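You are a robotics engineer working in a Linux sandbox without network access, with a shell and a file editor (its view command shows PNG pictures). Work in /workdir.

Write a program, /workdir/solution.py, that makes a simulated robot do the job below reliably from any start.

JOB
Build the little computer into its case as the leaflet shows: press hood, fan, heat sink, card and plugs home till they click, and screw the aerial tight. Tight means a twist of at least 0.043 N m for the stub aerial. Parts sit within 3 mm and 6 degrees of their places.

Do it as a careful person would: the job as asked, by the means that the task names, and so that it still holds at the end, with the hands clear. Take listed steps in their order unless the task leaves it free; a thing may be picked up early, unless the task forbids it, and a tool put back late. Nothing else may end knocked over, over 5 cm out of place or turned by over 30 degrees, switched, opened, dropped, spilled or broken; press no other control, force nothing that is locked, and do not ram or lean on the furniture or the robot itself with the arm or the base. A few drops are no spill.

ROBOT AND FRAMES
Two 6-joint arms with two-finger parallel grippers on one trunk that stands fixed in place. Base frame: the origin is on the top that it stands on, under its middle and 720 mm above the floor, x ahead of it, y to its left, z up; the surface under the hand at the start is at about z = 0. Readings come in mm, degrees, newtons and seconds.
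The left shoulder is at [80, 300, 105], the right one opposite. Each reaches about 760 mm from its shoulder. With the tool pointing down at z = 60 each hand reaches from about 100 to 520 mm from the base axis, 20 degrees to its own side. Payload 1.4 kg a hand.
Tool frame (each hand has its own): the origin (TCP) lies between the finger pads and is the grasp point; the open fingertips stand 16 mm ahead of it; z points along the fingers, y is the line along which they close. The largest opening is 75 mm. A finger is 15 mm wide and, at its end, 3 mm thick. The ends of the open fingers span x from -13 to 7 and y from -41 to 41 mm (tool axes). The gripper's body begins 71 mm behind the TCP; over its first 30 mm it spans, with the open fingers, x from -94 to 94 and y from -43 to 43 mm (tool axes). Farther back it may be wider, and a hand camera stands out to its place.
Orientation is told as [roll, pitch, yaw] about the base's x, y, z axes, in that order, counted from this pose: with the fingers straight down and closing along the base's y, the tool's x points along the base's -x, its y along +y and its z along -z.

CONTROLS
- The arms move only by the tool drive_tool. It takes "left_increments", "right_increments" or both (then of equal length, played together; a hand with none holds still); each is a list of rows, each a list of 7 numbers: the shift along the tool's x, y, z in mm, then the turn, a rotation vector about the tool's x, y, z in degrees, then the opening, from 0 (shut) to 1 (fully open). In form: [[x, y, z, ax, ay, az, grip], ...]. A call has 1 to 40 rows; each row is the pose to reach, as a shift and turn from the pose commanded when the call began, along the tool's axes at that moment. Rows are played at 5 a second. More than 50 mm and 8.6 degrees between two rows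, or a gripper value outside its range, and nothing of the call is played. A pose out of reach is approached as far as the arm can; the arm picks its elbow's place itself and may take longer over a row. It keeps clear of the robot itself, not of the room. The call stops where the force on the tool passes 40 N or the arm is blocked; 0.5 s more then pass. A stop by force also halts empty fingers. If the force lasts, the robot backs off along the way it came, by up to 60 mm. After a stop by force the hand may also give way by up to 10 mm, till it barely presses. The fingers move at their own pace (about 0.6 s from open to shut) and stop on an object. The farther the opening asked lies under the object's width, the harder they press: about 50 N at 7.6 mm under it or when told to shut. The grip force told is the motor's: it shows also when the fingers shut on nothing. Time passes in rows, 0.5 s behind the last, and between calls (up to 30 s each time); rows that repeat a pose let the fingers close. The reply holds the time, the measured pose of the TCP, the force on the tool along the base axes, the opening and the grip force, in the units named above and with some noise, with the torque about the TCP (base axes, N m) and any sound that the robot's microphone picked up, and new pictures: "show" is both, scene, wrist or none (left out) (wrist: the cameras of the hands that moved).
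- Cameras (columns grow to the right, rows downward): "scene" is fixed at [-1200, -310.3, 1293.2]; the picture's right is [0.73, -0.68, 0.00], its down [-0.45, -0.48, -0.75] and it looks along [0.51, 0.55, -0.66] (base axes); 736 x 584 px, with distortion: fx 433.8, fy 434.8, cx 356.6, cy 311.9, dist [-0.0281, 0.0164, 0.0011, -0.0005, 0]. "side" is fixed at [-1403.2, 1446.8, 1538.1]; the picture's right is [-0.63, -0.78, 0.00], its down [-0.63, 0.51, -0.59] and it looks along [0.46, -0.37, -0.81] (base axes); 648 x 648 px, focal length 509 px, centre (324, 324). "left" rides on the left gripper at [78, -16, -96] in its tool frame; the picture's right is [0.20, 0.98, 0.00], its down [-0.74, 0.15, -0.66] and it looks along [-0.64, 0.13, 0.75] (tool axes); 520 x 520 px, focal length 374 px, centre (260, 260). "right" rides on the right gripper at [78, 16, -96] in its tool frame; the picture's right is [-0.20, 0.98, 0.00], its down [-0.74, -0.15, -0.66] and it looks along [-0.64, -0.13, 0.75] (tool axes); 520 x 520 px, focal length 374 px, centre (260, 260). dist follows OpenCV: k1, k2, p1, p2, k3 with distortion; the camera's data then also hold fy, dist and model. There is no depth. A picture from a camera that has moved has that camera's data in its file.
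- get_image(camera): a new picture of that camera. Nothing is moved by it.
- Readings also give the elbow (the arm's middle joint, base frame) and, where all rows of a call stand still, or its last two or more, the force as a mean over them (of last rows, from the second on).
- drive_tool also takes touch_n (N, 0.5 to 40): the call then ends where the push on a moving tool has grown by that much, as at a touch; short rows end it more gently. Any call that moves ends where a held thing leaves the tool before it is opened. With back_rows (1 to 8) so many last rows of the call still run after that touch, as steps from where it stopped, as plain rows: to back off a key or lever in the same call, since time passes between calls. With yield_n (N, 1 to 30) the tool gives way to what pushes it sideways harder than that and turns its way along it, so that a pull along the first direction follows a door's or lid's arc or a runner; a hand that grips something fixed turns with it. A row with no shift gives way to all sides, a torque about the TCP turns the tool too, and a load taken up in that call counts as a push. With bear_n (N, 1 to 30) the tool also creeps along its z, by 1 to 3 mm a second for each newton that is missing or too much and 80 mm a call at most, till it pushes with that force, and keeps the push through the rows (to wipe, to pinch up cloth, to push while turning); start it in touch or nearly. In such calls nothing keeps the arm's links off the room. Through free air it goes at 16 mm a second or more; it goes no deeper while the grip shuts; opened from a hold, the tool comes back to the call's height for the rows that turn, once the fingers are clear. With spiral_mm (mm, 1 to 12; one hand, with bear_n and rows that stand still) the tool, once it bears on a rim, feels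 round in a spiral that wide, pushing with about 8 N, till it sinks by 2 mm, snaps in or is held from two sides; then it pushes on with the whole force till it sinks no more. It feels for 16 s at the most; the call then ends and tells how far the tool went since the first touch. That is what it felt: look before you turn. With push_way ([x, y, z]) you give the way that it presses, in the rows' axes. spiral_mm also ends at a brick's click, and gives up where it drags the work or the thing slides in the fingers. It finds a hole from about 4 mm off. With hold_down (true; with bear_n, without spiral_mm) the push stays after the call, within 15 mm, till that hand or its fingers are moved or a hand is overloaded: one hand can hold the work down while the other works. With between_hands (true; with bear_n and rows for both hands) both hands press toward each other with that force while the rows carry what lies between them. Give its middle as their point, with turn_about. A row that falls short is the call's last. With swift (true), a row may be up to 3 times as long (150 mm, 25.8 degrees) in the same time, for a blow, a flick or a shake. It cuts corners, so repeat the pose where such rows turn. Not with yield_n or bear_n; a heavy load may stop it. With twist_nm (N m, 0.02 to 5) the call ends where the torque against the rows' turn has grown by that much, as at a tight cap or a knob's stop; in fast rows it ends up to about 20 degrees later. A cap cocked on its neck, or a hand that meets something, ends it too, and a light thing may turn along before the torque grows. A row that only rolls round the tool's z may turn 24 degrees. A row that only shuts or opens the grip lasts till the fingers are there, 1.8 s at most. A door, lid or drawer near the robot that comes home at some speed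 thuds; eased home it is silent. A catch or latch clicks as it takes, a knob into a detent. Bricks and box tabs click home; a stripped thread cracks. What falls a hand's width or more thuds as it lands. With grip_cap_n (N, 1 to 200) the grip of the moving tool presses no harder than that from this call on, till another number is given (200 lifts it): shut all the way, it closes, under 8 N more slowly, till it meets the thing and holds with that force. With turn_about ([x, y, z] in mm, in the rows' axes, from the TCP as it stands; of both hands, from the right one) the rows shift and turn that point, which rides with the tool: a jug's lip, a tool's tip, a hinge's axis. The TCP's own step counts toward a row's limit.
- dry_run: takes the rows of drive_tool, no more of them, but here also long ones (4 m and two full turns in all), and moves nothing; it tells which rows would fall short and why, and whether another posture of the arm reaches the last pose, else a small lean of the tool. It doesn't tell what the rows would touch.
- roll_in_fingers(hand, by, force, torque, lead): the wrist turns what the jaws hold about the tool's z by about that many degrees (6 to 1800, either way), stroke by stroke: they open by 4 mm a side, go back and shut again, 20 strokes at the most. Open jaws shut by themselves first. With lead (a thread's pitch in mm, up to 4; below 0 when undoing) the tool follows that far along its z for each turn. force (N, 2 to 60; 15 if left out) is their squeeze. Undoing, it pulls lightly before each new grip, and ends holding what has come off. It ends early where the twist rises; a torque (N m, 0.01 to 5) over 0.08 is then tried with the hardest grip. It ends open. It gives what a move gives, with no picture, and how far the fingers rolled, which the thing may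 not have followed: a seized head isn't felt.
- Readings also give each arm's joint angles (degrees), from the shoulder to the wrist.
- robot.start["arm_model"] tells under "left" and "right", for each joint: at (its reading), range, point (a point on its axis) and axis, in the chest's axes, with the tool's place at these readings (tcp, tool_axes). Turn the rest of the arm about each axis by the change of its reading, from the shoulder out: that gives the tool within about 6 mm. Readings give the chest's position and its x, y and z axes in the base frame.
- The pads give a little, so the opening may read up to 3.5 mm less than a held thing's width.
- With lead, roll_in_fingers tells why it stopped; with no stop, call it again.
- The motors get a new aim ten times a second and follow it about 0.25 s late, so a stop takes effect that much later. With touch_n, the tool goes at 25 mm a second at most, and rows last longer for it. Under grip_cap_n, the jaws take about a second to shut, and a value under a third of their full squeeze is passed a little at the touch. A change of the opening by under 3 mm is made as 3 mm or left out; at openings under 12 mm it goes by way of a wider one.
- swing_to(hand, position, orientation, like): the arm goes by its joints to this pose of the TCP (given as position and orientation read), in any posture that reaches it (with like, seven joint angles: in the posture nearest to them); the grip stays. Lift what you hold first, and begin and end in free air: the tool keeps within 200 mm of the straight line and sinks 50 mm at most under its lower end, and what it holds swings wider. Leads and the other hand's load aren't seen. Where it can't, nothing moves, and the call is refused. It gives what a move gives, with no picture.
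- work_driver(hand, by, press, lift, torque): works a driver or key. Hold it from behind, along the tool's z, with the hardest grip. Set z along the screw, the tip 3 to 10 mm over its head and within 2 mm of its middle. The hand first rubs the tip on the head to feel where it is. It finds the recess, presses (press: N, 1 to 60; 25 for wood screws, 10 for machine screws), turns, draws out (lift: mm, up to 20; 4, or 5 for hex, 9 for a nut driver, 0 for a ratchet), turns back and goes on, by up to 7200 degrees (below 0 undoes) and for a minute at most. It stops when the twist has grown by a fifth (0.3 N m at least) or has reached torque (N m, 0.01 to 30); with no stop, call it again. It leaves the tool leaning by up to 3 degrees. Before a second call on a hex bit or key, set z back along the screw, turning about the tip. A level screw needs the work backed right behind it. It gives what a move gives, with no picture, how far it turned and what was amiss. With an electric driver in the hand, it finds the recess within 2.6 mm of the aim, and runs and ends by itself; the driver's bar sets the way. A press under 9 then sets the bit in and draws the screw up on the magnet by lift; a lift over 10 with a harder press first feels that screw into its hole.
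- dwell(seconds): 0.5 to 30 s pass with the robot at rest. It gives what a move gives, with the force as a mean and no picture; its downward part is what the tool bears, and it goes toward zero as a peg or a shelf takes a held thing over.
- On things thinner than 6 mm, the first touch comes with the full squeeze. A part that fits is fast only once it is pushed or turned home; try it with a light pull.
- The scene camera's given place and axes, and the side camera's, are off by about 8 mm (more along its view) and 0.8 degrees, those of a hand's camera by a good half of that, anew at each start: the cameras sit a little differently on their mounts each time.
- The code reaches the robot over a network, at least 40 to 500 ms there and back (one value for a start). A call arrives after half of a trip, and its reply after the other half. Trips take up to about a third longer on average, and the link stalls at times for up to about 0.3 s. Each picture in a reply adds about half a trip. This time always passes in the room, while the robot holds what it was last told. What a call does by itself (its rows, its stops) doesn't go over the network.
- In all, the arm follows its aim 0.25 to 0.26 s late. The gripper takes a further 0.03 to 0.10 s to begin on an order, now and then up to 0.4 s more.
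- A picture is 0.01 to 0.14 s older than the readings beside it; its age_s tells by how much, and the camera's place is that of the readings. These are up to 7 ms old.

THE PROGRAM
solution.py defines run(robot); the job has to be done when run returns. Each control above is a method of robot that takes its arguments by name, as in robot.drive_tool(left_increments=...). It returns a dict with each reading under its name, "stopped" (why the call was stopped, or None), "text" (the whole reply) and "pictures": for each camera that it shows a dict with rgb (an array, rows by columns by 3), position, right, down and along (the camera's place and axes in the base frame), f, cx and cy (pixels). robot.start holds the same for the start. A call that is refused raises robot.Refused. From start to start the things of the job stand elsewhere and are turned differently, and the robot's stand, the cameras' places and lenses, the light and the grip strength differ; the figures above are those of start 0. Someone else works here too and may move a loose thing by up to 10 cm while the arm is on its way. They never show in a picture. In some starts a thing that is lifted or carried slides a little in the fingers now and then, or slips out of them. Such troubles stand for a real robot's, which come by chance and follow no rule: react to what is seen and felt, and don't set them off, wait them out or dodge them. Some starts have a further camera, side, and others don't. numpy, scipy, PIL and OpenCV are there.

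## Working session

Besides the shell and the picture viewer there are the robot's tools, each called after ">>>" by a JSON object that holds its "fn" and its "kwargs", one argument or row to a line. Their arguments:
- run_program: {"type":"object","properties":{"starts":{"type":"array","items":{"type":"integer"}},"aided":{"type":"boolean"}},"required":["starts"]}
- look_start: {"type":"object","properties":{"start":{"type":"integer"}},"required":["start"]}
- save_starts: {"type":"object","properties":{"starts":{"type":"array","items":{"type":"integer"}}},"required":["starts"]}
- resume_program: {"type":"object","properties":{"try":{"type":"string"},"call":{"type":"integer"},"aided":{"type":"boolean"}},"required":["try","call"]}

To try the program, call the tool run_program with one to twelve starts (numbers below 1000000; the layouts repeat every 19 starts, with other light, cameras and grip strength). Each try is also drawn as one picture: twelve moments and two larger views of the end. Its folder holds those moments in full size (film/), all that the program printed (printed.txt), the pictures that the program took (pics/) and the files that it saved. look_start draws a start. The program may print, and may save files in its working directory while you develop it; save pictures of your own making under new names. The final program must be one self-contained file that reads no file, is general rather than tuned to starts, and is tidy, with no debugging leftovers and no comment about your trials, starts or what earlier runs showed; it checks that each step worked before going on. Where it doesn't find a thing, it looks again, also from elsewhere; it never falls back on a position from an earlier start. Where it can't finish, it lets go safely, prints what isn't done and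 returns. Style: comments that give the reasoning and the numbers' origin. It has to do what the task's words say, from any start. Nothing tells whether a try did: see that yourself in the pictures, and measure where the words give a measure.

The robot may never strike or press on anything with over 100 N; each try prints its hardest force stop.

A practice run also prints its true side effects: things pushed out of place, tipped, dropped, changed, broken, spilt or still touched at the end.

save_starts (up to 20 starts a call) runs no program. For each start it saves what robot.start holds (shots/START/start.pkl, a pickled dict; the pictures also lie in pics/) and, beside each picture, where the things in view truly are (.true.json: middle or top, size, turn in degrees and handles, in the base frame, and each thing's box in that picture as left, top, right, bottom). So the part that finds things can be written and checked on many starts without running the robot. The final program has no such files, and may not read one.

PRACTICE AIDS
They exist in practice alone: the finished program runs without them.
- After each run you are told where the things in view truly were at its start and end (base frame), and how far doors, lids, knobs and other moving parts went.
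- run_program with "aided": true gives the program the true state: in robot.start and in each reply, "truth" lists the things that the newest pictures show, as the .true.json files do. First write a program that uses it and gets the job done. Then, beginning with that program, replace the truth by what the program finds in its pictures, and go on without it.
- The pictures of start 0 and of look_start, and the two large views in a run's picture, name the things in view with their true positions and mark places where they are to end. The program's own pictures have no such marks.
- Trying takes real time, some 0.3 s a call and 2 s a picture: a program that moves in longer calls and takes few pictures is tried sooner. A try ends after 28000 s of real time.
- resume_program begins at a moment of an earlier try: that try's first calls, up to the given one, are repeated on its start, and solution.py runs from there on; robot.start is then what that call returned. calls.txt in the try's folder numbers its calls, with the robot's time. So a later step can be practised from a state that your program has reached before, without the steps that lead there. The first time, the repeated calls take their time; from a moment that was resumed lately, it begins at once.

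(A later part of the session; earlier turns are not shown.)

>>> {"fn": "run_program", "kwargs": {
  "starts": [212,213,214,215,216,217,218,219,220,221,222,223],
  "aided": true
}}

```text
start 212: the program ran to its end; ended at 1611 s after 1050 calls; force stops 0; side effects: none; picture: runs/028_start212/film.png
truly, at the start (base frame, mm): case base middle [328.0, -59.0, 12.0], turned 72.0 degrees; computer board middle [212.0, 98.0, 9.0], turned 114.0 degrees; heat sink middle [133.0, -240.0, 9.0], turned 24.0 degrees; servo card middle [255.0, -199.0, 13.0], turned -174.0 degrees; case hood middle [377.0, 143.0, 22.0], turned -61.0 degrees; cooling fan middle [182.0, -151.0, 8.0], turned -61.0 degrees; stub aerial middle [321.0, -328.0, 58.0], turned -86.0 degrees; trackball receiver middle [281.0, -329.0, 37.0], turned -86.0 degrees; memory stick middle [277.0, -273.0, 41.0], turned -86.0 degrees; wrist rest middle [307.0, 330.0, 12.0], turned 0.0 degrees; plug holder middle [299.0, -300.0, 11.0], turned -86.0 degrees; key cap middle [347.0, 420.0, 8.0], turned -90.0 degrees; trackball ball middle [331.0, -426.0, 25.0], turned 39.0 degrees; small dish middle [331.0, -426.0, 11.0], turned -63.0 degrees; leaflet middle [552.0, -179.0, 118.0], turned -87.0 degrees; small dish middle [232.0, 245.0, 11.0], turned -90.0 degrees
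truly, at the end (base frame, mm): case base middle [328.0, -59.0, 12.0], turned 72.0 degrees; computer board middle [327.0, -60.0, 25.0], turned 72.0 degrees; heat sink middle [70.0, -292.0, 9.0], turned 8.0 degrees; servo card middle [255.0, -199.0, 13.0], turned -174.0 degrees; case hood middle [377.0, 143.0, 22.0], turned -61.0 degrees; cooling fan middle [182.0, -151.0, 8.0], turned -61.0 degrees; stub aerial middle [321.0, -328.0, 58.0], turned -86.0 degrees; trackball receiver middle [281.0, -329.0, 37.0], turned -86.0 degrees; memory stick middle [277.0, -273.0, 41.0], turned -86.0 degrees; wrist rest middle [307.0, 330.0, 12.0], turned 0.0 degrees; plug holder middle [299.0, -300.0, 11.0], turned -86.0 degrees; trackball ball middle [331.0, -426.0, 25.0], turned 39.0 degrees; key switch middle [287.0, 435.0, 11.0], turned -90.0 degrees; switch board middle [222.0, 445.0, 7.0], turned -90.0 degrees; small dish middle [331.0, -426.0, 11.0], turned -63.0 degrees; small dish middle [232.0, 245.0, 11.0], turned -90.0 degrees
plans r0.0 r-15.3T | retry | wide | Trouble with the heat sink: the heat sink is not where it was. Trouble with the heat sink: the heat sink is nowhere to be seen. Trouble with the heat sink: the heat sink is nowhere to be seen. Trouble with the heat sink: the heat sink is nowhere to be seen. Trouble with the heat sink: the heat sink is nowhere to be seen. Trouble with the heat sink: the heat sink is nowhere to be seen. Trouble with the heat sink: the heat sink is nowhere to be seen. Trouble with the heat sink: the heat sink is nowhere to be seen. Trouble with the heat sink: the heat sink is nowhere to be seen. Trouble with the heat sink: the heat sink is nowhere to be seen. Giving up: the heat sink has failed ten times. Not done: the heat sink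 is not in its place; the card is not in its place; the hood is not in its place; the fan is not in its place; the aerial is no

start 213: the program ran to its end; ended at 625 s after 505 calls; force stops 0; side effects: none; picture: runs/028_start213/film.png
truly, at the start (base frame, mm): case base middle [152.0, -57.0, 12.0], turned 107.0 degrees; computer board middle [205.0, 189.0, 9.0], turned 73.0 degrees; heat sink middle [318.0, 150.0, 9.0], turned -54.0 degrees; servo card middle [314.0, 73.0, 13.0], turned 52.0 degrees; case hood middle [390.0, 264.0, 22.0], turned 69.0 degrees; cooling fan middle [335.0, -31.0, 8.0], turned 18.0 degrees; stub aerial middle [325.0, -169.0, 58.0], turned -96.0 degrees; trackball receiver middle [285.0, -162.0, 37.0], turned -96.0 degrees; memory stick middle [291.0, -107.0, 41.0], turned -96.0 degrees; trackball ball middle [337.0, -336.0, 25.0], turned -6.0 degrees; small dish middle [337.0, -336.0, 11.0], turned -108.0 degrees; wrist rest middle [307.0, 380.0, 12.0], turned 0.0 degrees; small dish middle [232.0, 295.0, 11.0], turned -90.0 degrees; key cap middle [347.0, 470.0, 8.0], turned -90.0 degrees; leaflet middle [548.0, -141.0, 118.0], turned -79.0 degrees; plug holder middle [308.0, -137.0, 11.0], turned -96.0 degrees
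truly, at the end (base frame, mm): case base middle [153.0, -57.0, 12.0], turned 107.0 degrees; computer board middle [153.0, -57.0, 25.0], turned 107.0 degrees; servo card middle [138.0, -76.0, 31.0], turned -73.0 degrees; case hood middle [153.0, -57.0, 32.0], turned 107.0 degrees; cooling fan middle [165.0, -72.0, 56.0], turned 17.0 degrees; stub aerial middle [128.0, -37.0, 71.0], turned 167.0 degrees; trackball receiver middle [146.0, -36.0, 45.0], turned 107.0 degrees; memory stick middle [162.0, -31.0, 49.0], turned -73.0 degrees; trackball ball middle [337.0, -336.0, 25.0], turned -6.0 degrees; wrist rest middle [307.0, 380.0, 12.0], turned 0.0 degrees; small dish middle [232.0, 295.0, 11.0], turned -90.0 degrees; small dish middle [337.0, -336.0, 11.0], turned -108.0 degrees; key cap middle [347.0, 470.0, 8.0], turned -90.0 degrees; switch board middle [222.0, 495.0, 7.0], turned -90.0 degrees; key cap middle [347.0, 535.0, 8.0], turned -90.0 degrees; plug holder middle [310.0, -135.0, 11.0], turned -97.0 degrees
plans l0.0 l-5.7 l-0.4 l-4.0 l-5.0 r0.0 r-11.2 r-5.1 | retry hood | wide | Done: all parts are in, and the aerial is tight.

start 214: the program ran to its end; ended at 708 s after 495 calls; force stops 0; side effects: none; picture: runs/028_start214/film.png
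truly, at the start (base frame, mm): case base middle [301.0, -321.0, 12.0], turned 83.0 degrees; computer board middle [354.0, -171.0, 9.0], turned 49.0 degrees; heat sink middle [132.0, -152.0, 9.0], turned 59.0 degrees; servo card middle [144.0, -402.0, 13.0], turned 165.0 degrees; case hood middle [444.0, -30.0, 22.0], turned 84.0 degrees; cooling fan middle [203.0, -253.0, 8.0], turned 54.0 degrees; stub aerial middle [207.0, -561.0, 58.0], turned -76.0 degrees; trackball receiver middle [168.0, -568.0, 37.0], turned -76.0 degrees; memory stick middle [154.0, -514.0, 41.0], turned -76.0 degrees; resin ball middle [427.0, 235.0, 33.0], turned -90.0 degrees; ball rest middle [427.0, 235.0, 6.0], turned -90.0 degrees; key cap middle [347.0, 235.0, 8.0], turned -90.0 degrees; trackball base middle [311.0, 380.0, 36.0], turned -90.0 degrees; key switch middle [287.0, 240.0, 11.0], turned -90.0 degrees; leaflet middle [549.0, -361.0, 118.0], turned -88.0 degrees; key cap middle [347.0, 170.0, 8.0], turned -90.0 degrees
truly, at the end (base frame, mm): case base middle [301.0, -321.0, 12.0], turned 83.0 degrees; computer board middle [301.0, -321.0, 25.0], turned 83.0 degrees; heat sink middle [306.0, -339.0, 27.0], turned -98.0 degrees; servo card middle [280.0, -332.0, 31.0], turned -97.0 degrees; case hood middle [301.0, -321.0, 32.0], turned 83.0 degrees; cooling fan middle [307.0, -340.0, 56.0], turned 83.0 degrees; stub aerial middle [286.0, -292.0, 71.0], turned 82.0 degrees; trackball receiver middle [303.0, -299.0, 45.0], turned -97.0 degrees; memory stick middle [320.0, -301.0, 49.0], turned -97.0 degrees; trackball base middle [311.0, 380.0, 36.0], turned -90.0 degrees; key switch middle [287.0, 240.0, 11.0], turned -90.0 degrees; key cap middle [347.0, 235.0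, 8.0], turned -90.0 degrees; wheel sensor middle [229.0, 525.0, 27.0], turned -90.0 degrees; wheel sensor middle [285.0, 525.0, 27.0], turned -90.0 degrees; switch board middle [222.0, 195.0, 7.0], turned -90.0 degrees; resin ball middle [427.0, 235.0, 33.0], turned -90.0 degrees
plans r-0.4 r-5.7 r-5.7 r-4.8 r-6.1 r0.0 r-8.0 r-1.0 | retry | wide base | Done: all parts are in, and the aerial is tight.

start 215: the program ran to its end; ended at 754 s after 659 calls; force stops 0; side effects: none; picture: runs/028_start215/film.png
truly, at the start (base frame, mm): case base middle [288.0, 92.0, 12.0], turned 6.0 degrees; computer board middle [195.0, 214.0, 9.0], turned 19.0 degrees; heat sink middle [150.0, 33.0, 9.0], turned 28.0 degrees; servo card middle [319.0, -56.0, 13.0], turned -3.0 degrees; case hood middle [366.0, 329.0, 22.0], turned -88.0 degrees; cooling fan middle [102.0, -128.0, 8.0], turned 94.0 degrees; stub aerial middle [275.0, -198.0, 58.0], turned -102.0 degrees; trackball receiver middle [236.0, -188.0, 37.0], turned -102.0 degrees; memory stick middle [248.0, -133.0, 41.0], turned -102.0 degrees; trackball ball middle [392.0, -305.0, 25.0], turned 26.0 degrees; small dish middle [392.0, -305.0, 11.0], turned -76.0 degrees; wrist rest middle [307.0, 430.0, 12.0], turned 0.0 degrees; small dish middle [232.0, 345.0, 11.0], turned -90.0 degrees; plug holder middle [261.0, -165.0, 11.0], turned -102.0 degrees; key cap middle [347.0, 520.0, 8.0], turned -90.0 degrees; leaflet middle [548.0, 52.0, 118.0], turned -90.0 degrees
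truly, at the end (base frame, mm): case base middle [288.0, 92.0, 12.0], turned 6.0 degrees; computer board middle [287.0, 92.0, 25.0], turned 6.0 degrees; heat sink middle [270.0, 82.0, 27.0], turned -174.0 degrees; servo card middle [272.0, 110.0, 30.0], turned 6.0 degrees; case hood middle [288.0, 92.0, 32.0], turned 6.0 degrees; cooling fan middle [271.0, 82.0, 56.0], turned 6.0 degrees; stub aerial middle [311.0, 112.0, 71.0], turned -145.0 degrees; trackball receiver middle [309.0, 94.0, 45.0], turned 6.0 degrees; memory stick middle [311.0, 77.0, 49.0], turned 7.0 degrees; small dish middle [232.0, 345.0, 11.0], turned -90.0 degrees; wrist rest middle [307.0, 430.0, 12.0], turned 0.0 degrees; trackball ball middle [392.0, -305.0, 25.0], turned 26.0 degrees; small dish middle [392.0, -305.0, 11.0], turned -76.0 degrees; key switch middle [287.0, 535.0, 11.0], turned -90.0 degrees; plug holder middle [261.0, -166.0, 11.0], turned -102.0 degrees; key cap middle [347.0, 520.0, 8.0], turned -90.0 degrees
plans l0.0 l-5.7 l-1.2 l0.0 l-5.0 r-8.0 l-16.9 r-8.1 | retry card aeri aeri stic stic stic | wide base | Done: all parts are in, and the aerial is tight.

start 216: the program ran to its end; ended at 692 s after 703 calls; force stops 0; side effects: none; picture: runs/028_start216/film.png
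truly, at the start (base frame, mm): case base middle [276.0, 92.0, 12.0], turned -173.0 degrees; computer board middle [81.0, 111.0, 9.0], turned -52.0 degrees; heat sink middle [408.0, 99.0, 9.0], turned 108.0 degrees; servo card middle [169.0, -56.0, 13.0], turned -117.0 degrees; case hood middle [337.0, 233.0, 22.0], turned 11.0 degrees; cooling fan middle [403.0, -216.0, 8.0], turned -134.0 degrees; stub aerial middle [357.0, -109.0, 58.0], turned -109.0 degrees; trackball receiver middle [320.0, -94.0, 37.0], turned -109.0 degrees; memory stick middle [338.0, -41.0, 41.0], turned -109.0 degrees; trackball ball middle [245.0, -212.0, 25.0], turned 8.0 degrees; small dish middle [245.0, -212.0, 11.0], turned -94.0 degrees; small dish middle [232.0, 395.0, 11.0], turned -90.0 degrees; wrist rest middle [307.0, 480.0, 12.0], turned 0.0 degrees; plug holder middle [348.0, -74.0, 11.0], turned -109.0 degrees; key cap middle [347.0, 570.0, 8.0], turned -90.0 degrees; leaflet middle [578.0, 38.0, 118.0], turned -87.0 degrees
truly, at the end (base frame, mm): case base middle [276.0, 92.0, 12.0], turned -173.0 degrees; computer board middle [276.0, 92.0, 25.0], turned -173.0 degrees; heat sink middle [293.0, 102.0, 27.0], turned -173.0 degrees; servo card middle [292.0, 75.0, 31.0], turned -173.0 degrees; case hood middle [276.0, 92.0, 32.0], turned -173.0 degrees; cooling fan middle [293.0, 102.0, 56.0], turned -82.0 degrees; stub aerial middle [252.0, 71.0, 71.0], turned -142.0 degrees; trackball receiver middle [254.0, 89.0, 45.0], turned -173.0 degrees; memory stick middle [252.0, 106.0, 49.0], turned -172.0 degrees; small dish middle [232.0, 395.0, 11.0], turned -90.0 degrees; trackball ball middle [245.0, -212.0, 25.0], turned 8.0 degrees; wrist rest middle [307.0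, 480.0, 12.0], turned 0.0 degrees; small dish middle [245.0, -212.0, 11.0], turned -94.0 degrees; key cap middle [347.0, 570.0, 8.0], turned -90.0 degrees; switch board middle [222.0, 595.0, 7.0], turned -90.0 degrees; plug holder middle [348.0, -74.0, 11.0], turned -109.0 degrees
plans r-4.5 l-5.7 l0.0 l0.0T l0.0 r-5.0T l-5.0 l-5.8 r-4.0 l-17.6 l-8.4 | retry | wide | Trouble with the fan: no free way for the left arm. Done: all parts are in, and the aerial is tight.

start 217: the program ran to its end; ended at 595 s after 591 calls; force stops 0; side effects: none; picture: runs/028_start217/film.png
truly, at the start (base frame, mm): case base middle [187.0, 14.0, 12.0], turned 170.0 degrees; computer board middle [244.0, 172.0, 9.0], turned -34.0 degrees; heat sink middle [367.0, 91.0, 9.0], turned 94.0 degrees; servo card middle [147.0, 115.0, 13.0], turned -137.0 degrees; case hood middle [299.0, 313.0, 22.0], turned 98.0 degrees; cooling fan middle [109.0, -188.0, 8.0], turned 17.0 degrees; stub aerial middle [243.0, -160.0, 58.0], turned -62.0 degrees; trackball receiver middle [207.0, -177.0, 37.0], turned -62.0 degrees; memory stick middle [181.0, -127.0, 41.0], turned -62.0 degrees; leaflet middle [523.0, 136.0, 118.0], turned -92.0 degrees; small dish middle [178.0, -291.0, 11.0], turned -113.0 degrees; wrist rest middle [257.0, 480.0, 12.0], turned 0.0 degrees; small dish middle [182.0, 395.0, 11.0], turned -90.0 degrees; plug holder middle [212.0, -143.0, 11.0], turned -62.0 degrees; key cap middle [297.0, 570.0, 8.0], turned -90.0 degrees; resin ball middle [377.0, 635.0, 33.0], turned -90.0 degrees
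truly, at the end (base frame, mm): case base middle [187.0, 14.0, 12.0], turned 170.0 degrees; computer board middle [187.0, 14.0, 25.0], turned 170.0 degrees; heat sink middle [206.0, 19.0, 27.0], turned 170.0 degrees; servo card middle [197.0, -7.0, 31.0], turned 169.0 degrees; case hood middle [187.0, 14.0, 32.0], turned 170.0 degrees; cooling fan middle [206.0, 18.0, 56.0], turned 80.0 degrees; stub aerial middle [158.0, 1.0, 71.0], turned -100.0 degrees; trackball receiver middle [165.0, 18.0, 45.0], turned -10.0 degrees; memory stick middle [168.0, 35.0, 49.0], turned -12.0 degrees; trackball ball middle [178.0, -291.0, 25.0], turned -11.0 degrees; small dish middle [182.0, 395.0, 11.0], turned -90.0 degrees; small dish middle [178.0, -291.0, 11.0], turned -113.0 degrees; wrist rest middle [257.0, 480.0, 12.0], turned 0.0 degrees; plug holder middle [212.0, -142.0, 11.0], turned -62.0 degrees; key cap middle [297.0, 570.0, 8.0], turned -90.0 degrees; switch board middle [172.0, 595.0, 7.0], turned -90.0 degrees
plans l0.0 l-5.7 l0.0 l0.0 r-10.2 r-2.6 r-10.0 l-8.1 | retry stic stic stic | wide stic | Done: all parts are in, and the aerial is tight.

start 218: the program ran to its end; ended at 1042 s after 991 calls; force stops 0; side effects: none; picture: runs/028_start218/film.png
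truly, at the start (base frame, mm): case base middle [180.0, 9.0, 12.0], turned -42.0 degrees; computer board middle [172.0, 179.0, 9.0], turned 79.0 degrees; heat sink middle [52.0, 65.0, 9.0], turned 24.0 degrees; servo card middle [252.0, -247.0, 13.0], turned -63.0 degrees; case hood middle [296.0, 217.0, 22.0], turned -4.0 degrees; cooling fan middle [20.0, -105.0, 8.0], turned 93.0 degrees; stub aerial middle [247.0, -190.0, 58.0], turned -82.0 degrees; trackball receiver middle [207.0, -193.0, 37.0], turned -82.0 degrees; memory stick middle [199.0, -138.0, 41.0], turned -82.0 degrees; leaflet middle [481.0, -100.0, 118.0], turned -90.0 degrees; wrist rest middle [257.0, 430.0, 12.0], turned 0.0 degrees; trackball ball middle [194.0, -348.0, 25.0], turned 26.0 degrees; small dish middle [194.0, -348.0, 11.0], turned -76.0 degrees; plug holder middle [223.0, -163.0, 11.0], turned -82.0 degrees; small dish middle [182.0, 345.0, 11.0], turned -90.0 degrees; key cap middle [297.0, 520.0, 8.0], turned -90.0 degrees
truly, at the end (base frame, mm): case base middle [183.0, 10.0, 12.0], turned -44.0 degrees; computer board middle [183.0, 10.0, 25.0], turned -44.0 degrees; heat sink middle [164.0, 17.0, 27.0], turned -44.0 degrees; servo card middle [186.0, 33.0, 31.0], turned -43.0 degrees; case hood middle [183.0, 10.0, 32.0], turned -44.0 degrees; cooling fan middle [164.0, 16.0, 56.0], turned 136.0 degrees; stub aerial middle [214.0, 5.0, 71.0], turned -170.0 degrees; trackball receiver middle [199.0, -5.0, 45.0], turned -41.0 degrees; memory stick middle [187.0, -17.0, 49.0], turned -44.0 degrees; trackball ball middle [194.0, -348.0, 25.0], turned 26.0 degrees; small dish middle [194.0, -348.0, 11.0], turned -76.0 degrees; wrist rest middle [257.0, 430.0, 12.0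], turned 0.0 degrees; small dish middle [182.0, 345.0, 11.0], turned -90.0 degrees; key cap middle [297.0, 520.0, 8.0], turned -90.0 degrees; plug holder middle [221.0, -164.0, 11.0], turned -84.0 degrees; switch board middle [172.0, 545.0, 7.0], turned -90.0 degrees
plans l-0.9 l-11.8T l-5.7 r-3.4 r-9.6 r-5.0T r-8.8T r0.0 l0.0 l-16.0 r0.0 r0.0 l0.0 r-17.3 l-5.1 | retry aeri aeri aeri | wide base card | Trouble with the card: the fingers stand 7.0 mm apart, for a part of 4.7. Trouble with the card: the fingers stand 6.7 mm apart, for a part of 4.7. Trouble with the card: the fingers stand 6.7 mm apart, for a part of 4.7. Trouble with the aerial: the aerial and its place are not both in view. Trouble with the aerial: the aerial has not stayed in its place. Done: all parts are in, and the aerial is tight.

start 219: the program ran to its end; ended at 2078 s after 2418 calls; force stops 0; side effects: none; picture: runs/028_start219/film.png
truly, at the start (base frame, mm): case base middle [251.0, 11.0, 12.0], turned 171.0 degrees; computer board middle [115.0, 165.0, 9.0], turned -136.0 degrees; heat sink middle [280.0, 165.0, 9.0], turned 5.0 degrees; servo card middle [165.0, -252.0, 13.0], turned 34.0 degrees; case hood middle [419.0, 186.0, 22.0], turned 85.0 degrees; cooling fan middle [192.0, -137.0, 8.0], turned 138.0 degrees; stub aerial middle [321.0, -173.0, 58.0], turned -85.0 degrees; trackball receiver middle [281.0, -175.0, 37.0], turned -85.0 degrees; memory stick middle [276.0, -119.0, 41.0], turned -85.0 degrees; trackball ball middle [283.0, -307.0, 25.0], turned -19.0 degrees; wrist rest middle [307.0, 380.0, 12.0], turned 0.0 degrees; small dish middle [283.0, -307.0, 11.0], turned -121.0 degrees; small dish middle [232.0, 295.0, 11.0], turned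 -90.0 degrees; key cap middle [347.0, 470.0, 8.0], turned -90.0 degrees; plug holder middle [298.0, -145.0, 11.0], turned -85.0 degrees; leaflet middle [552.0, -109.0, 118.0], turned -94.0 degrees
truly, at the end (base frame, mm): case base middle [397.0, 98.0, 12.0], turned 91.0 degrees; computer board middle [398.0, 98.0, 25.0], turned 90.0 degrees; heat sink middle [406.0, 80.0, 27.0], turned 0.0 degrees; case hood middle [397.0, 98.0, 32.0], turned 90.0 degrees; cooling fan middle [192.0, -137.0, 8.0], turned 138.0 degrees; stub aerial middle [321.0, -173.0, 58.0], turned -85.0 degrees; trackball receiver middle [285.0, -174.0, 36.0], turned -85.0 degrees; memory stick middle [276.0, -119.0, 41.0], turned -85.0 degrees; trackball ball middle [283.0, -307.0, 25.0], turned -19.0 degrees; wrist rest middle [307.0, 380.0, 12.0], turned 0.0 degrees; small dish middle [232.0, 295.0, 11.0], turned -90.0 degrees; small dish middle [283.0, -307.0, 11.0], turned -121.0 degrees; key switch middle [287.0, 485.0, 11.0], turned -90.0 degrees; key cap middle [347.0, 470.0, 8.0], turned -90.0 degrees; switch board middle [222.0, 495.0, 7.0], turned -90.0 degrees; key switch middle [287.0, 540.0, 11.0], turned -90.0 degrees
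plans l-0.3 l-5.7 r-6.2T r-6.4T l-1.2 l0.0 l-7.0 l0.0T l0.0T l0.0T l-7.0T l-7.0T l-7.0T r-7.9T r-7.0T r-5.6T l-8.8T l-8.8T l-8.8T l-8.8T l-8.8T l-8.8T l-14.5 r-12.8T r-9.8T r-9.8T l-15.6T l-15.6T l-15.6T | retry hood hood | wide base base base base base base base base base base base base base base base base base base base base hood hood base base base base base base base base base base base | Trouble with the card: the right arm would fall short. Trouble with the hood: the hood does not come to hang over its place. Trouble with the hood: the hood does not come to hang over its place. Trouble with the hood: the hood finds no place to be taken from. Trouble with the hood: the hood finds no place to be taken from. Trouble with the hood: the hood finds no place to be taken from. Trouble with the hood: the hood finds no place to be taken from. Trouble with the hood: the hood finds no place to be taken from. Trouble with the hood: the hood does not come to hang over its place. Trouble with the hood: the hood finds no place to be taken from. Trouble with the hood: the hood finds no place to be taken from. Giving up: the hood has failed ten times. Not done: the hood is not in its place; the fan is not in its place; the aerial is not in its place; the receiver is not in its place; the stick is no

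start 220: the program ran to its end; ended at 710 s after 642 calls; force stops 0; side effects: none; picture: runs/028_start220/film.png
truly, at the start (base frame, mm): case base middle [335.0, -60.0, 12.0], turned -104.0 degrees; computer board middle [201.0, 185.0, 9.0], turned 132.0 degrees; heat sink middle [343.0, -186.0, 9.0], turned -29.0 degrees; servo card middle [188.0, 16.0, 13.0], turned -5.0 degrees; case hood middle [433.0, 284.0, 22.0], turned 34.0 degrees; cooling fan middle [218.0, -334.0, 8.0], turned -129.0 degrees; stub aerial middle [187.0, -178.0, 58.0], turned -111.0 degrees; trackball receiver middle [151.0, -161.0, 37.0], turned -111.0 degrees; memory stick middle [171.0, -109.0, 41.0], turned -111.0 degrees; trackball ball middle [384.0, -302.0, 25.0], turned 27.0 degrees; small dish middle [384.0, -302.0, 11.0], turned -75.0 degrees; wrist rest middle [307.0, 380.0, 12.0], turned 0.0 degrees; small dish middle [232.0, 295.0, 11.0], turned -90.0 degrees; key cap middle [347.0, 470.0, 8.0], turned -90.0 degrees; resin ball middle [427.0, 535.0, 33.0], turned -90.0 degrees; ball rest middle [427.0, 535.0, 6.0], turned -90.0 degrees
truly, at the end (base frame, mm): case base middle [335.0, -60.0, 12.0], turned -104.0 degrees; computer board middle [335.0, -61.0, 25.0], turned -103.0 degrees; heat sink middle [331.0, -41.0, 27.0], turned -13.0 degrees; servo card middle [357.0, -51.0, 31.0], turned -103.0 degrees; case hood middle [335.0, -60.0, 32.0], turned -104.0 degrees; cooling fan middle [332.0, -41.0, 56.0], turned -103.0 degrees; stub aerial middle [346.0, -90.0, 71.0], turned 47.0 degrees; trackball receiver middle [330.0, -82.0, 45.0], turned -104.0 degrees; memory stick middle [313.0, -78.0, 49.0], turned -104.0 degrees; wrist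 rest middle [307.0, 380.0, 12.0], turned 0.0 degrees; small dish middle [232.0, 295.0, 11.0], turned -90.0 degrees; trackball ball middle [384.0, -302.0, 25.0], turned 27.0 degrees; small dish middle [384.0, -302.0, 11.0], turned -75.0 degrees; key cap middle [347.0, 470.0, 8.0], turned -90.0 degrees; switch board middle [222.0, 495.0, 7.0], turned -90.0 degrees; key switch middle [287.0, 540.0, 11.0], turned -90.0 degrees
plans l-6.0 r-5.7 r0.0 l-4.0 r-5.0 r-0.2 l-16.6 l-8.1 | retry rece rece rece rece rece rece rece | wide rece | Done: all parts are in, and the aerial is tight.

start 221: the program ran to its end; ended at 873 s after 971 calls; force stops 0; side effects: none; picture: runs/028_start221/film.png
truly, at the start (base frame, mm): case base middle [183.0, 33.0, 12.0], turned 178.0 degrees; computer board middle [34.0, 153.0, 9.0], turned 120.0 degrees; heat sink middle [334.0, 50.0, 9.0], turned -85.0 degrees; servo card middle [149.0, -291.0, 13.0], turned 51.0 degrees; case hood middle [326.0, 154.0, 22.0], turned -93.0 degrees; cooling fan middle [128.0, -94.0, 8.0], turned 126.0 degrees; stub aerial middle [291.0, -216.0, 58.0], turned -95.0 degrees; trackball receiver middle [251.0, -210.0, 37.0], turned -95.0 degrees; memory stick middle [256.0, -155.0, 41.0], turned -95.0 degrees; plug holder middle [273.0, -184.0, 11.0], turned -95.0 degrees; trackball ball middle [219.0, -317.0, 25.0], turned -13.0 degrees; small dish middle [219.0, -317.0, 11.0], turned -115.0 degrees; wrist rest middle [257.0, 430.0, 12.0], turned 0.0 degrees; leaflet middle [512.0, -95.0, 118.0], turned -86.0 degrees; small dish middle [182.0, 345.0, 11.0], turned -90.0 degrees; key cap middle [297.0, 520.0, 8.0], turned -90.0 degrees
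truly, at the end (base frame, mm): case base middle [183.0, 33.0, 12.0], turned 177.0 degrees; computer board middle [183.0, 33.0, 25.0], turned 177.0 degrees; heat sink middle [202.0, 40.0, 27.0], turned -3.0 degrees; servo card middle [196.0, 13.0, 31.0], turned 177.0 degrees; case hood middle [183.0, 33.0, 32.0], turned 177.0 degrees; cooling fan middle [202.0, 40.0, 56.0], turned 177.0 degrees; stub aerial middle [157.0, 16.0, 71.0], turned 177.0 degrees; trackball receiver middle [161.0, 34.0, 45.0], turned -2.0 degrees; memory stick middle [162.0, 51.0, 49.0], turned -3.0 degrees; trackball ball middle [219.0, -317.0, 25.0], turned -13.0 degrees; small dish middle [219.0, -317.0, 11.0], turned -115.0 degrees; wrist rest middle [257.0, 430.0, 12.0], turned 0.0 degrees; small dish middle [182.0, 345.0, 11.0], turned -90.0 degrees; key cap middle [297.0, 520.0, 8.0], turned -90.0 degrees; plug holder middle [275.0, -184.0, 11.0], turned -95.0 degrees; switch board middle [172.0, 545.0, 7.0], turned -90.0 degrees
plans r-2.0T l-0.0 l-5.7 r-12.0T l0.0 l0.0 l-5.0 r-1.5 r-12.9 r-8.7 r-8.6 | retry stic stic stic stic stic stic | wide stic stic base | Trouble with the stick: the fingers do not get round the stick. Done: all parts are in, and the aerial is tight.

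start 222: the program ran to its end; ended at 675 s after 658 calls; force stops 0; side effects: none; picture: runs/028_start222/film.png
truly, at the start (base frame, mm): case base middle [260.0, 138.0, 12.0], turned -93.0 degrees; computer board middle [104.0, 124.0, 9.0], turned 127.0 degrees; heat sink middle [89.0, -3.0, 9.0], turned -131.0 degrees; servo card middle [146.0, 258.0, 13.0], turned -12.0 degrees; case hood middle [408.0, 375.0, 22.0], turned 112.0 degrees; cooling fan middle [294.0, -1.0, 8.0], turned -7.0 degrees; stub aerial middle [235.0, -94.0, 58.0], turned -88.0 degrees; trackball receiver middle [195.0, -94.0, 37.0], turned -88.0 degrees; memory stick middle [193.0, -38.0, 41.0], turned -88.0 degrees; trackball ball middle [317.0, -227.0, 25.0], turned 45.0 degrees; small dish middle [317.0, -227.0, 11.0], turned -57.0 degrees; leaflet middle [473.0, 64.0, 118.0], turned -89.0 degrees; small dish middle [182.0, 445.0, 11.0], turned -90.0 degrees; wrist rest middle [257.0, 530.0, 12.0], turned 0.0 degrees; plug holder middle [214.0, -65.0, 11.0], turned -88.0 degrees; key cap middle [297.0, 620.0, 8.0], turned -90.0 degrees
truly, at the end (base frame, mm): case base middle [260.0, 138.0, 12.0], turned -93.0 degrees; computer board middle [259.0, 138.0, 25.0], turned -93.0 degrees; heat sink middle [252.0, 156.0, 27.0], turned 177.0 degrees; servo card middle [279.0, 151.0, 31.0], turned -93.0 degrees; case hood middle [260.0, 138.0, 32.0], turned -93.0 degrees; cooling fan middle [253.0, 156.0, 56.0], turned 87.0 degrees; stub aerial middle [276.0, 111.0, 71.0], turned 147.0 degrees; trackball receiver middle [258.0, 116.0, 45.0], turned 87.0 degrees; memory stick middle [241.0, 116.0, 49.0], turned -93.0 degrees; trackball ball middle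 [317.0, -227.0, 25.0], turned 45.0 degrees; small dish middle [182.0, 445.0, 11.0], turned -90.0 degrees; small dish middle [317.0, -227.0, 11.0], turned -57.0 degrees; wrist rest middle [257.0, 530.0, 12.0], turned 0.0 degrees; key cap middle [297.0, 620.0, 8.0], turned -90.0 degrees; key switch middle [237.0, 635.0, 11.0], turned -90.0 degrees; plug holder middle [214.0, -67.0, 11.0], turned -88.0 degrees
plans l-0.7 r-7.7T l-5.7 l-5.6T l0.0 l-4.0 l-5.0 l-1.7 r-11.6 l-8.3 | retry stic | wide | Done: all parts are in, and the aerial is tight.

start 223: the program ran to its end; ended at 646 s after 586 calls; force stops 0; side effects: none; picture: runs/028_start223/film.png
truly, at the start (base frame, mm): case base middle [268.0, 28.0, 12.0], turned 98.0 degrees; computer board middle [126.0, 24.0, 9.0], turned 46.0 degrees; case hood middle [433.0, 323.0, 22.0], turned 70.0 degrees; stub aerial middle [237.0, -215.0, 58.0], turned -100.0 degrees; trackball receiver middle [198.0, -206.0, 37.0], turned -100.0 degrees; memory stick middle [207.0, -151.0, 41.0], turned -100.0 degrees; trackball ball middle [265.0, -320.0, 25.0], turned 50.0 degrees; small dish middle [265.0, -320.0, 11.0], turned -52.0 degrees; wrist rest middle [257.0, 430.0, 12.0], turned 0.0 degrees; plug holder middle [222.0, -182.0, 11.0], turned -100.0 degrees; small dish middle [182.0, 345.0, 11.0], turned -90.0 degrees; key cap middle [297.0, 520.0, 8.0], turned -90.0 degrees; leaflet middle [466.0, 17.0, 118.0], turned -89.0 degrees; resin ball middle [377.0, 585.0, 33.0], turned -90.0 degrees; ball rest middle [377.0, 585.0, 6.0], turned -90.0 degrees; key cap middle [297.0, 585.0, 8.0], turned -90.0 degrees
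truly, at the end (base frame, mm): case base middle [268.0, 27.0, 12.0], turned 98.0 degrees; computer board middle [267.0, 27.0, 25.0], turned 98.0 degrees; case hood middle [268.0, 27.0, 32.0], turned 98.0 degrees; cooling fan middle [278.0, 10.0, 56.0], turned 99.0 degrees; stub aerial middle [246.0, 50.0, 71.0], turned -52.0 degrees; trackball receiver middle [264.0, 49.0, 45.0], turned -81.0 degrees; memory stick middle [281.0, 51.0, 49.0], turned -81.0 degrees; trackball ball middle [265.0, -320.0, 25.0], turned 50.0 degrees; small dish middle [265.0, -320.0, 11.0], turned -52.0 degrees; wrist rest middle [257.0, 430.0, 12.0], turned 0.0 degrees; small dish middle [182.0, 345.0, 11.0], turned -90.0 degrees; key cap middle [297.0, 520.0, 8.0], turned -90.0 degrees; plug holder middle [223.0, -182.0, 11.0], turned -100.0 degrees; key switch middle [237.0, 535.0, 11.0], turned -90.0 degrees; switch board middle [172.0, 545.0, 7.0], turned -90.0 degrees; key cap middle [297.0, 585.0, 8.0], turned -90.0 degrees
plans l0.0 l-5.7 r-1.2 l-2.0T l-4.0 l-5.0 r-4.0 r-12.9 r-12.4 | retry | wide base base | Done: all parts are in, and the aerial is tight.
```

```bash
cd /workdir/runs/028_start219; grep -v '^   sight' verbose.txt | awk '/PLAN hood/{c++} c==1' | grep -v 'miss\|see [0-9]* board' | cut -c1-160 | head -90
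```

```text
PLAN hood left 58.7 0 base 0.0
   see 396 hood 0.80 px 1876 innov [-1.83 -0.61  1.09 -0.36  0.27 -0.21] own [-0.25 -0.05  0.05 -0.03  0.02 -0.05] 0.09s 
  hover [  0.44  -6.09 -35.59   0.41   0.14  -0.87] [ 0.81  0.07 -0.4   0.17 -1.    0.59]
   see 399 hood 0.73 px 2474 innov [ 0.17  0.07  0.15 -0.19 -0.06  0.03] own [ 0.01  0.13  0.01 -0.03 -0.    0.01] 0.24s 
  hover [ 0.42  1.23 -0.71 -0.14 -0.16 -0.12] [-0.17 -0.01 -0.14 -0.01 -0.02  0.01]
   see 401 hood 0.70 px 2983 innov [ 0.38 -0.09 -0.02  0.04  0.18 -0.06] own [ 0.09  0.09 -0.01  0.    0.01  0.01] 0.30s 
  down [ 0.85  0.39 -0.24 -0.2  -0.12 -0.11] [-0.03 -0.13  0.14 -0.25 -0.   -0.03] [0.7, -0.2, 2.6]
   see 402 hood 0.67 px 2996 innov [ 0.21 -0.4   0.23 -0.13  0.14  0.01] own [ 0.06 -0.42  0.04 -0.12  0.13  0.01] 0.27s 
   see 404 hood 0.67 px 2996 innov [ 0.12  0.    0.19 -0.03  0.03  0.02] own [0. 0. 0. 0. 0. 0.] 0.17s 
  lifted 58.0 [-0.9   0.09  0.19  0.07  0.01 -0.11] [-0.11  0.78  0.23 -0.23 -0.07 -0.03]
STATE 404 hood_picked t 406.4 cpu 43.6
   see 407 base 0.81 px 447 innov [-0.1   0.83  1.08  0.14  0.1  -0.16] own [ 0.01  0.07  0.02 -0.    0.   -0.04] 0.06s 
   see 407 hood 0.68 px 3003 innov [ 0.15  0.07  0.12  0.01 -0.34  0.14] own [0. 0. 0. 0. 0. 0.] 0.16s 
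  offset hood [-2.51 -3.45 46.86 -0.53 -0.84 -0.13] [True, True] True [-0.36  0.15  0.04 -0.09 -0.65 -0.49] [4.2, -3.2, 2.0] 412.6
   see 410 base 0.92 px 458 innov [ 0.57 -0.31 -0.67 -0.06  0.28 -0.11] own [ 0.19  0.   -0.01 -0.    0.02 -0.  ] 0.05s 
   see 410 hood 0.66 px 3004 innov [ 0.16  0.02  0.12 -0.11 -0.33  0.15] own [0. 0. 0. 0. 0. 0.] 0.15s 
  offset hood [-2.44 -2.12 23.91 -0.11  0.61  0.11] [True, True] True [-0.16 -0.28  0.49 -0.45  0.58 -0.14] [0.0, 1.1, 1.6] 415.9
   see 413 base 0.92 px 416 innov [0.01 0.27 0.01 0.05 0.36 0.01] own [ 0.1   0.   -0.    0.    0.01  0.01] 0.05s 
   see 413 hood 0.67 px 3004 innov [ 0.16 -0.01  0.1  -0.17 -0.37  0.17] own [0. 0. 0. 0. 0. 0.] 0.15s 
  offset hood [ 1.08 -0.45 23.75 -0.46 -0.15 -0.14] [True, True] True [ 0.24  0.24 -0.28  0.38  0.25  0.07] [-0.3, 1.3, 1.1] 419.0
   see 416 base 0.95 px 288 innov [ 0.38 -0.13 -0.39 -0.03  0.06  0.  ] own [ 0.03  0.   -0.01  0.   -0.   -0.  ] 0.05s 
   see 416 hood 0.66 px 3000 innov [ 0.17  0.01  0.1  -0.12 -0.34  0.16] own [0. 0. 0. 0. 0. 0.] 0.16s 
  offset hood [ 0.9   2.92 12.42  0.76  0.66 -0.04] [True, True] True [ 0.34 -0.17  0.22 -0.26 -0.08  0.4 ] [0.1, 0.1, 1.6] 422.1
   see 419 base 0.95 px 292 innov [ 0.3  -0.13 -0.17 -0.01  0.06 -0.06] own [ 0.03 -0.   -0.    0.    0.   -0.  ] 0.05s 
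   see 419 hood 0.66 px 3001 innov [ 0.17  0.01  0.12 -0.15 -0.35  0.18] own [0. 0. 0. 0. 0. 0.] 0.17s 
  offset hood [ 0.58  0.77 13.09  0.44  0.48 -0.01] [True, True] True [ 0.11 -0.1  -0.02  0.23 -0.02  0.09] [1.2, 0.0, 1.6] 425.2
   see 422 base 0.95 px 292 innov [ 0.17 -0.29 -0.41 -0.02  0.13 -0.08] own [ 0.03 -0.01 -0.   -0.   -0.   -0.01] 0.05s 
   see 422 hood 0.65 px 3004 innov [ 0.17  0.02  0.1  -0.12 -0.33  0.17] own [0. 0. 0. 0. 0. 0.] 0.15s 
  offset hood [-1.15  0.98 10.59  0.38  0.36  0.02] [True, True] True [-0.05  0.46 -0.17 -0.03  0.   -0.05] [0.4, 0.9, 1.6] 428.4
   see 424 base 0.95 px 301 innov [ 0.54 -0.19 -0.42  0.01  0.13 -0.07] own [ 0.36 -0.03 -0.    0.    0.   -0.06] 0.05s 
   see 424 hood 0.66 px 3003 innov [ 0.17 -0.01  0.08 -0.15 -0.37  0.19] own [0. 0. 0. 0. 0. 0.] 0.16s 
  offset hood [-0.58  0.24  6.94 -0.17  0.03 -0.01] [True, True] True [-0.05  0.46 -0.17 -0.03  0.   -0.05] [-1.0, 2.4, 2.6] 431.1
  DIPPED hood [0. 0.] [-0.6  0.2  6.9 -0.2  0.  -0. ]
RETRY hood
   see 426 base 0.91 px 324 innov [-0.3  -1.35  0.17 -0.28 -0.01  0.12] own [-0.03 -0.06  0.   -0.   -0.    0.03] 0.05s 
   see 426 hood 0.67 px 3003 innov [ 0.12  0.    0.1  -0.13 -0.32  0.17] own [0. 0. 0. 0. 0. 0.] 0.14s 
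  offset hood [ 1.14 -0.31 20.89 -0.28 -0.34 -0.08] [True, True] True [-0.13  0.21  0.43 -0.18 -0.06 -0.13] [-0.6, 0.7, -2.5] 433.9
   see 429 base 0.94 px 300 innov [ 0.58  0.95 -0.07  0.15  0.05 -0.04] own [ 0.06  0.08 -0.01  0.01 -0.   -0.  ] 0.04s 
   see 429 hood 0.65 px 3004 innov [ 0.15 -0.01  0.11 -0.18 -0.33  0.18] own [0. 0. 0. 0. 0. 0.] 0.14s 
  offset hood [-0.67 -1.75 13.11  0.44  0.56  0.11] [True, True] True [-0.21 -0.36  0.34 -0.03 -0.07 -0.1 ] [1.7, 0.0, 1.6] 437.0
   see 432 base 0.94 px 307 innov [ 0.65  0.01 -0.05  0.04  0.08 -0.1 ] own [ 0.07 -0.02 -0.    0.    0.   -0.02] 0.05s 
   see 432 hood 0.65 px 3004 innov [ 0.15  0.03  0.13 -0.12 -0.32  0.18] own [0. 0. 0. 0. 0. 0.] 0.15s 
  offset hood [-1.18  0.47 13.97  0.37  0.54 -0.23] [True, True] True [-0.04  0.11 -0.51  0.54 -0.01 -0.31] [-0.1, 0.5, 1.1] 440.2
   see 434 base 0.96 px 306 innov [ 0.28 -0.41 -0.3  -0.04  0.06  0.01] own [ 0.16 -0.12 -0.   -0.   -0.   -0.  ] 0.04s 
   see 434 hood 0.66 px 3003 innov [ 0.15 -0.06  0.08 -0.2  -0.34  0.21] own [0. 0. 0. 0. 0. 0.] 0.14s 
  offset hood [ 0.2  -0.62  1.72 -0.74 -0.46 -0.06] [True, True] True [-0.04  0.11 -0.51  0.54 -0.01 -0.31] [0.1, 2.2, 3.1] 443.0
  DIPPED hood [0. 0.] [ 0.2 -0.6  1.7 -0.7 -0.5 -0.1]
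  press 20 [-0.3, 0.2, 21.6] [ 0.2  0.3  0.3 -0.4  0.3  0.1]
  press 27 [-0.7, 0.4, 27.2] [ 0.2  0.8  0.8 -0.6  0.3  0.1]
  press 34 [-2.0, 1.0, 32.3] [ 0.3  1.1  0.8 -0.6  0.4  0.1]
  relaxed [1.9, -0.3, 5.8]
   see 444 base 0.94 px 480 innov [ 0.57  0.19 -0.05  0.02  0.28 -0.06] own [ 0.67  0.07 -0.    0.    0.02 -0.02] 0.07s 
   see 444 hood 0.64 px 2951 innov [-0.   -0.08  0.07 -0.24 -0.17  0.25] own [ 0.02 -0.07  0.08 -0.19 -0.16  0.19] 0.27s 
  offset hood [ 0.14 -0.35  0.12 -0.34 -0.22  0.02] [True, True] True [-0.04  0.11 -0.51  0.54 -0.01 -0.31] [1.9, -0.3, 5.8] 454.6
RETRY hood
   see 446 base 0.74 px 293 innov [ 0.19 -1.19 -0.34 -0.19 -0.05 -0.13] own [ 0.   -0.08 -0.   -0.   -0.   -0.05] 0.18s 
   see 446 hood 0.66 px 3002 innov [-0.07 -0.02 -0.02 -0.06  0.02  0.08] own [0. 0. 0. 0. 0. 0.] 0.21s 
  offset hood [-0.69 -2.41 10.14 -1.12 -0.05  0.08] [True, None] True [-0.01  0.81  2.09 -2.34  0.8  -0.02] [-1.9, 3.0, -11.0] 457.3
   see 449 base 0.74 px 294 innov [ 0.15 -1.69 -0.64 -0.22 -0.05  0.04] own [ 0.07 -0.13 -0.   -0.01 -0.    0.01] 0.17s 
   see 449 hood 0.67 px 3008 innov [-0.09  0.   -0.03 -0.02  0.    0.1 ] own [0. 0. 0. 0. 0. 0.] 0.21s 
  offset hood [-1.89 -2.21  8.61 -1.39  0.05  0.15] [True, None] True [ 0.    1.69  1.28 -1.8   1.15  0.17] [0.5, -0.2, -8.0] 460.7
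   see 452 base 0.75 px 292 innov [ 0.1  -0.52 -0.17 -0.08 -0.03 -0.02] own [ 0.01 -0.04 -0.   -0.   -0.   -0.  ] 0.17s 
   see 452 hood 0.67 px 3007 innov [-0.11 -0.03 -0.04 -0.07 -0.01  0.11] own [0. 0. 0. 0. 0. 0.] 0.21s 
  offset hood [-1.16 -2.79 12.2  -1.22 -0.23  0.06] [True, None] True [-0.11  1.43  0.78 -1.13  0.76 -0.08] [2.1, 0.1, -7.5] 464.1
   WIDE base 0.16
   see 455 base 0.67 px 360 innov [-3.26  3.64 -0.98 -0.06 -0.1  -0.08] own [-3.18  3.74 -0.04  0.    0.   -0.06] 0.16s 
   see 455 hood 0.68 px 3005 innov [-0.15 -0.02 -0.06 -0.06  0.01  0.12] own [0. 0. 0. 0. 0. 0.] 0.18s 
  offset hood [ 3.04 -4.51 18.15 -0.62  0.    0.11] [True, None] True [ 0.07  0.76  0.39 -0.68  0.44  0.1 ] [1.8, 0.0, -6.9] 467.4
   WIDE base 0.2
   see 458 base 0.73 px 362 innov [-4.51  3.53 -0.38 -0.03  0.02  0.03] own [-4.25  3.56 -0.02  0.    0.01  0.04] 0.17s 
   see 458 hood 0.67 px 3006 innov [-0.2  -0.01 -0.06 -0.03 -0.01  0.16] own [0. 0. 0. 0. 0. 0.] 0.17s 
  offset hood [ 4.59 -5.1  20.71 -0.44  0.05  0.06] [True, None] True [-0.03  0.24  0.42 -0.44  0.38  0.06] [0.3, 0.7, -7.8] 470.8
   WIDE base 0.2
   see 461 base 0.75 px 324 innov [ -0.77 -10.91  -0.29  -0.05   0.04   0.2 ] own [ -0.58 -10.75  -0.02  -0.01   0.01   0.19] 0.18s 
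   see 461 hood 0.67 px 3003 innov [-0.22  0.   -0.06 -0.02  0.01  0.18] own [0. 0. 0. 0. 0. 0.] 0.22s 
  offset hood [ 1.05 10.2  21.04 -0.34 -0.   -0.24] [True, None] True [ 0.04  0.34  0.19 -0.32  0.29 -0.01] [0.6, 0.7, -7.5] 474.1
   see 464 base 0.74 px 349 innov [-0.17  1.5   2.2   0.21  0.22  0.04] own [0.37 0.19 0.08 0.   0.01 0.03] 0.16s 
   see 464 hood 0.68 px 3005 innov [-0.22 -0.02 -0.09 -0.06  0.    0.19] own [0. 0. 0. 0. 0. 0.] 0.19s 
  offset hood [ 2.43 -2.22 15.11 -1.09 -0.82 -0.24] [True, None] True [ 0.17  1.04  0.34 -0.39  0.18 -0.07] [3.2, -1.6, -7.8] 477.5
   see 467 base 0.73 px 299 innov [-0.29  1.61  0.58  0.22  0.09  0.02] own [ 0.02  0.34  0.01  0.01 -0.    0.01] 0.17s 
   see 467 hood 0.66 px 3003 innov [-0.2   0.04 -0.07  0.02  0.02  0.19] own [0. 0. 0. 0. 0. 0.] 0.20s 
  offset hood [ 2.08 -2.2   8.44 -0.14  0.18  0.11] [True, None] True [ 0.05  0.21  0.55 -0.25  0.11  0.18] [2.3, -1.0, -6.5] 480.8
   see 470 base 0.75 px 290 innov [-0.3   1.92  0.67  0.26  0.11 -0.07] own [ 0.01  0.26  0.01  0.    0.01 -0.01] 0.07s 
   see 470 hood 0.67 px 3003 innov [-0.21  0.04 -0.09  0.01  0.02  0.2 ] own [0. 0. 0. 0. 0. 0.] 0.21s 
  offset hood [ 2.63 -2.78 11.34  0.1   0.14  0.05] [True, None] True [-0.08 -0.23  0.51  0.05 -0.08 -0.07] [-0.6, 0.3, -8.3] 484.2
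   see 473 base 0.72 px 288 innov [-0.17  2.08  0.71  0.27  0.09 -0.04] own [ 0.04  0.29  0.02  0.    0.   -0.05] 0.19s 
   see 473 hood 0.67 px 3004 innov [-0.21  0.05 -0.12  0.04  0.02  0.19] own [0. 0. 0. 0. 0. 0.] 0.20s 
  offset hood [-0.39 -2.49 13.87  0.04  0.64  0.05] [True, None] True [-0.14 -0.19 -0.23  0.44  0.27 -0.11] [0.3, 1.1, -7.6] 487.5
   see 476 base 0.72 px 288 innov [-0.3   2.49  0.98  0.3   0.07 -0.01] own [-0.1   0.4   0.01  0.    0.   -0.02] 0.18s 
   see 476 hood 0.66 px 3004 innov [-0.2   0.08 -0.12  0.08  0.04  0.19] own [0. 0. 0. 0. 0. 0.] 0.23s 
```

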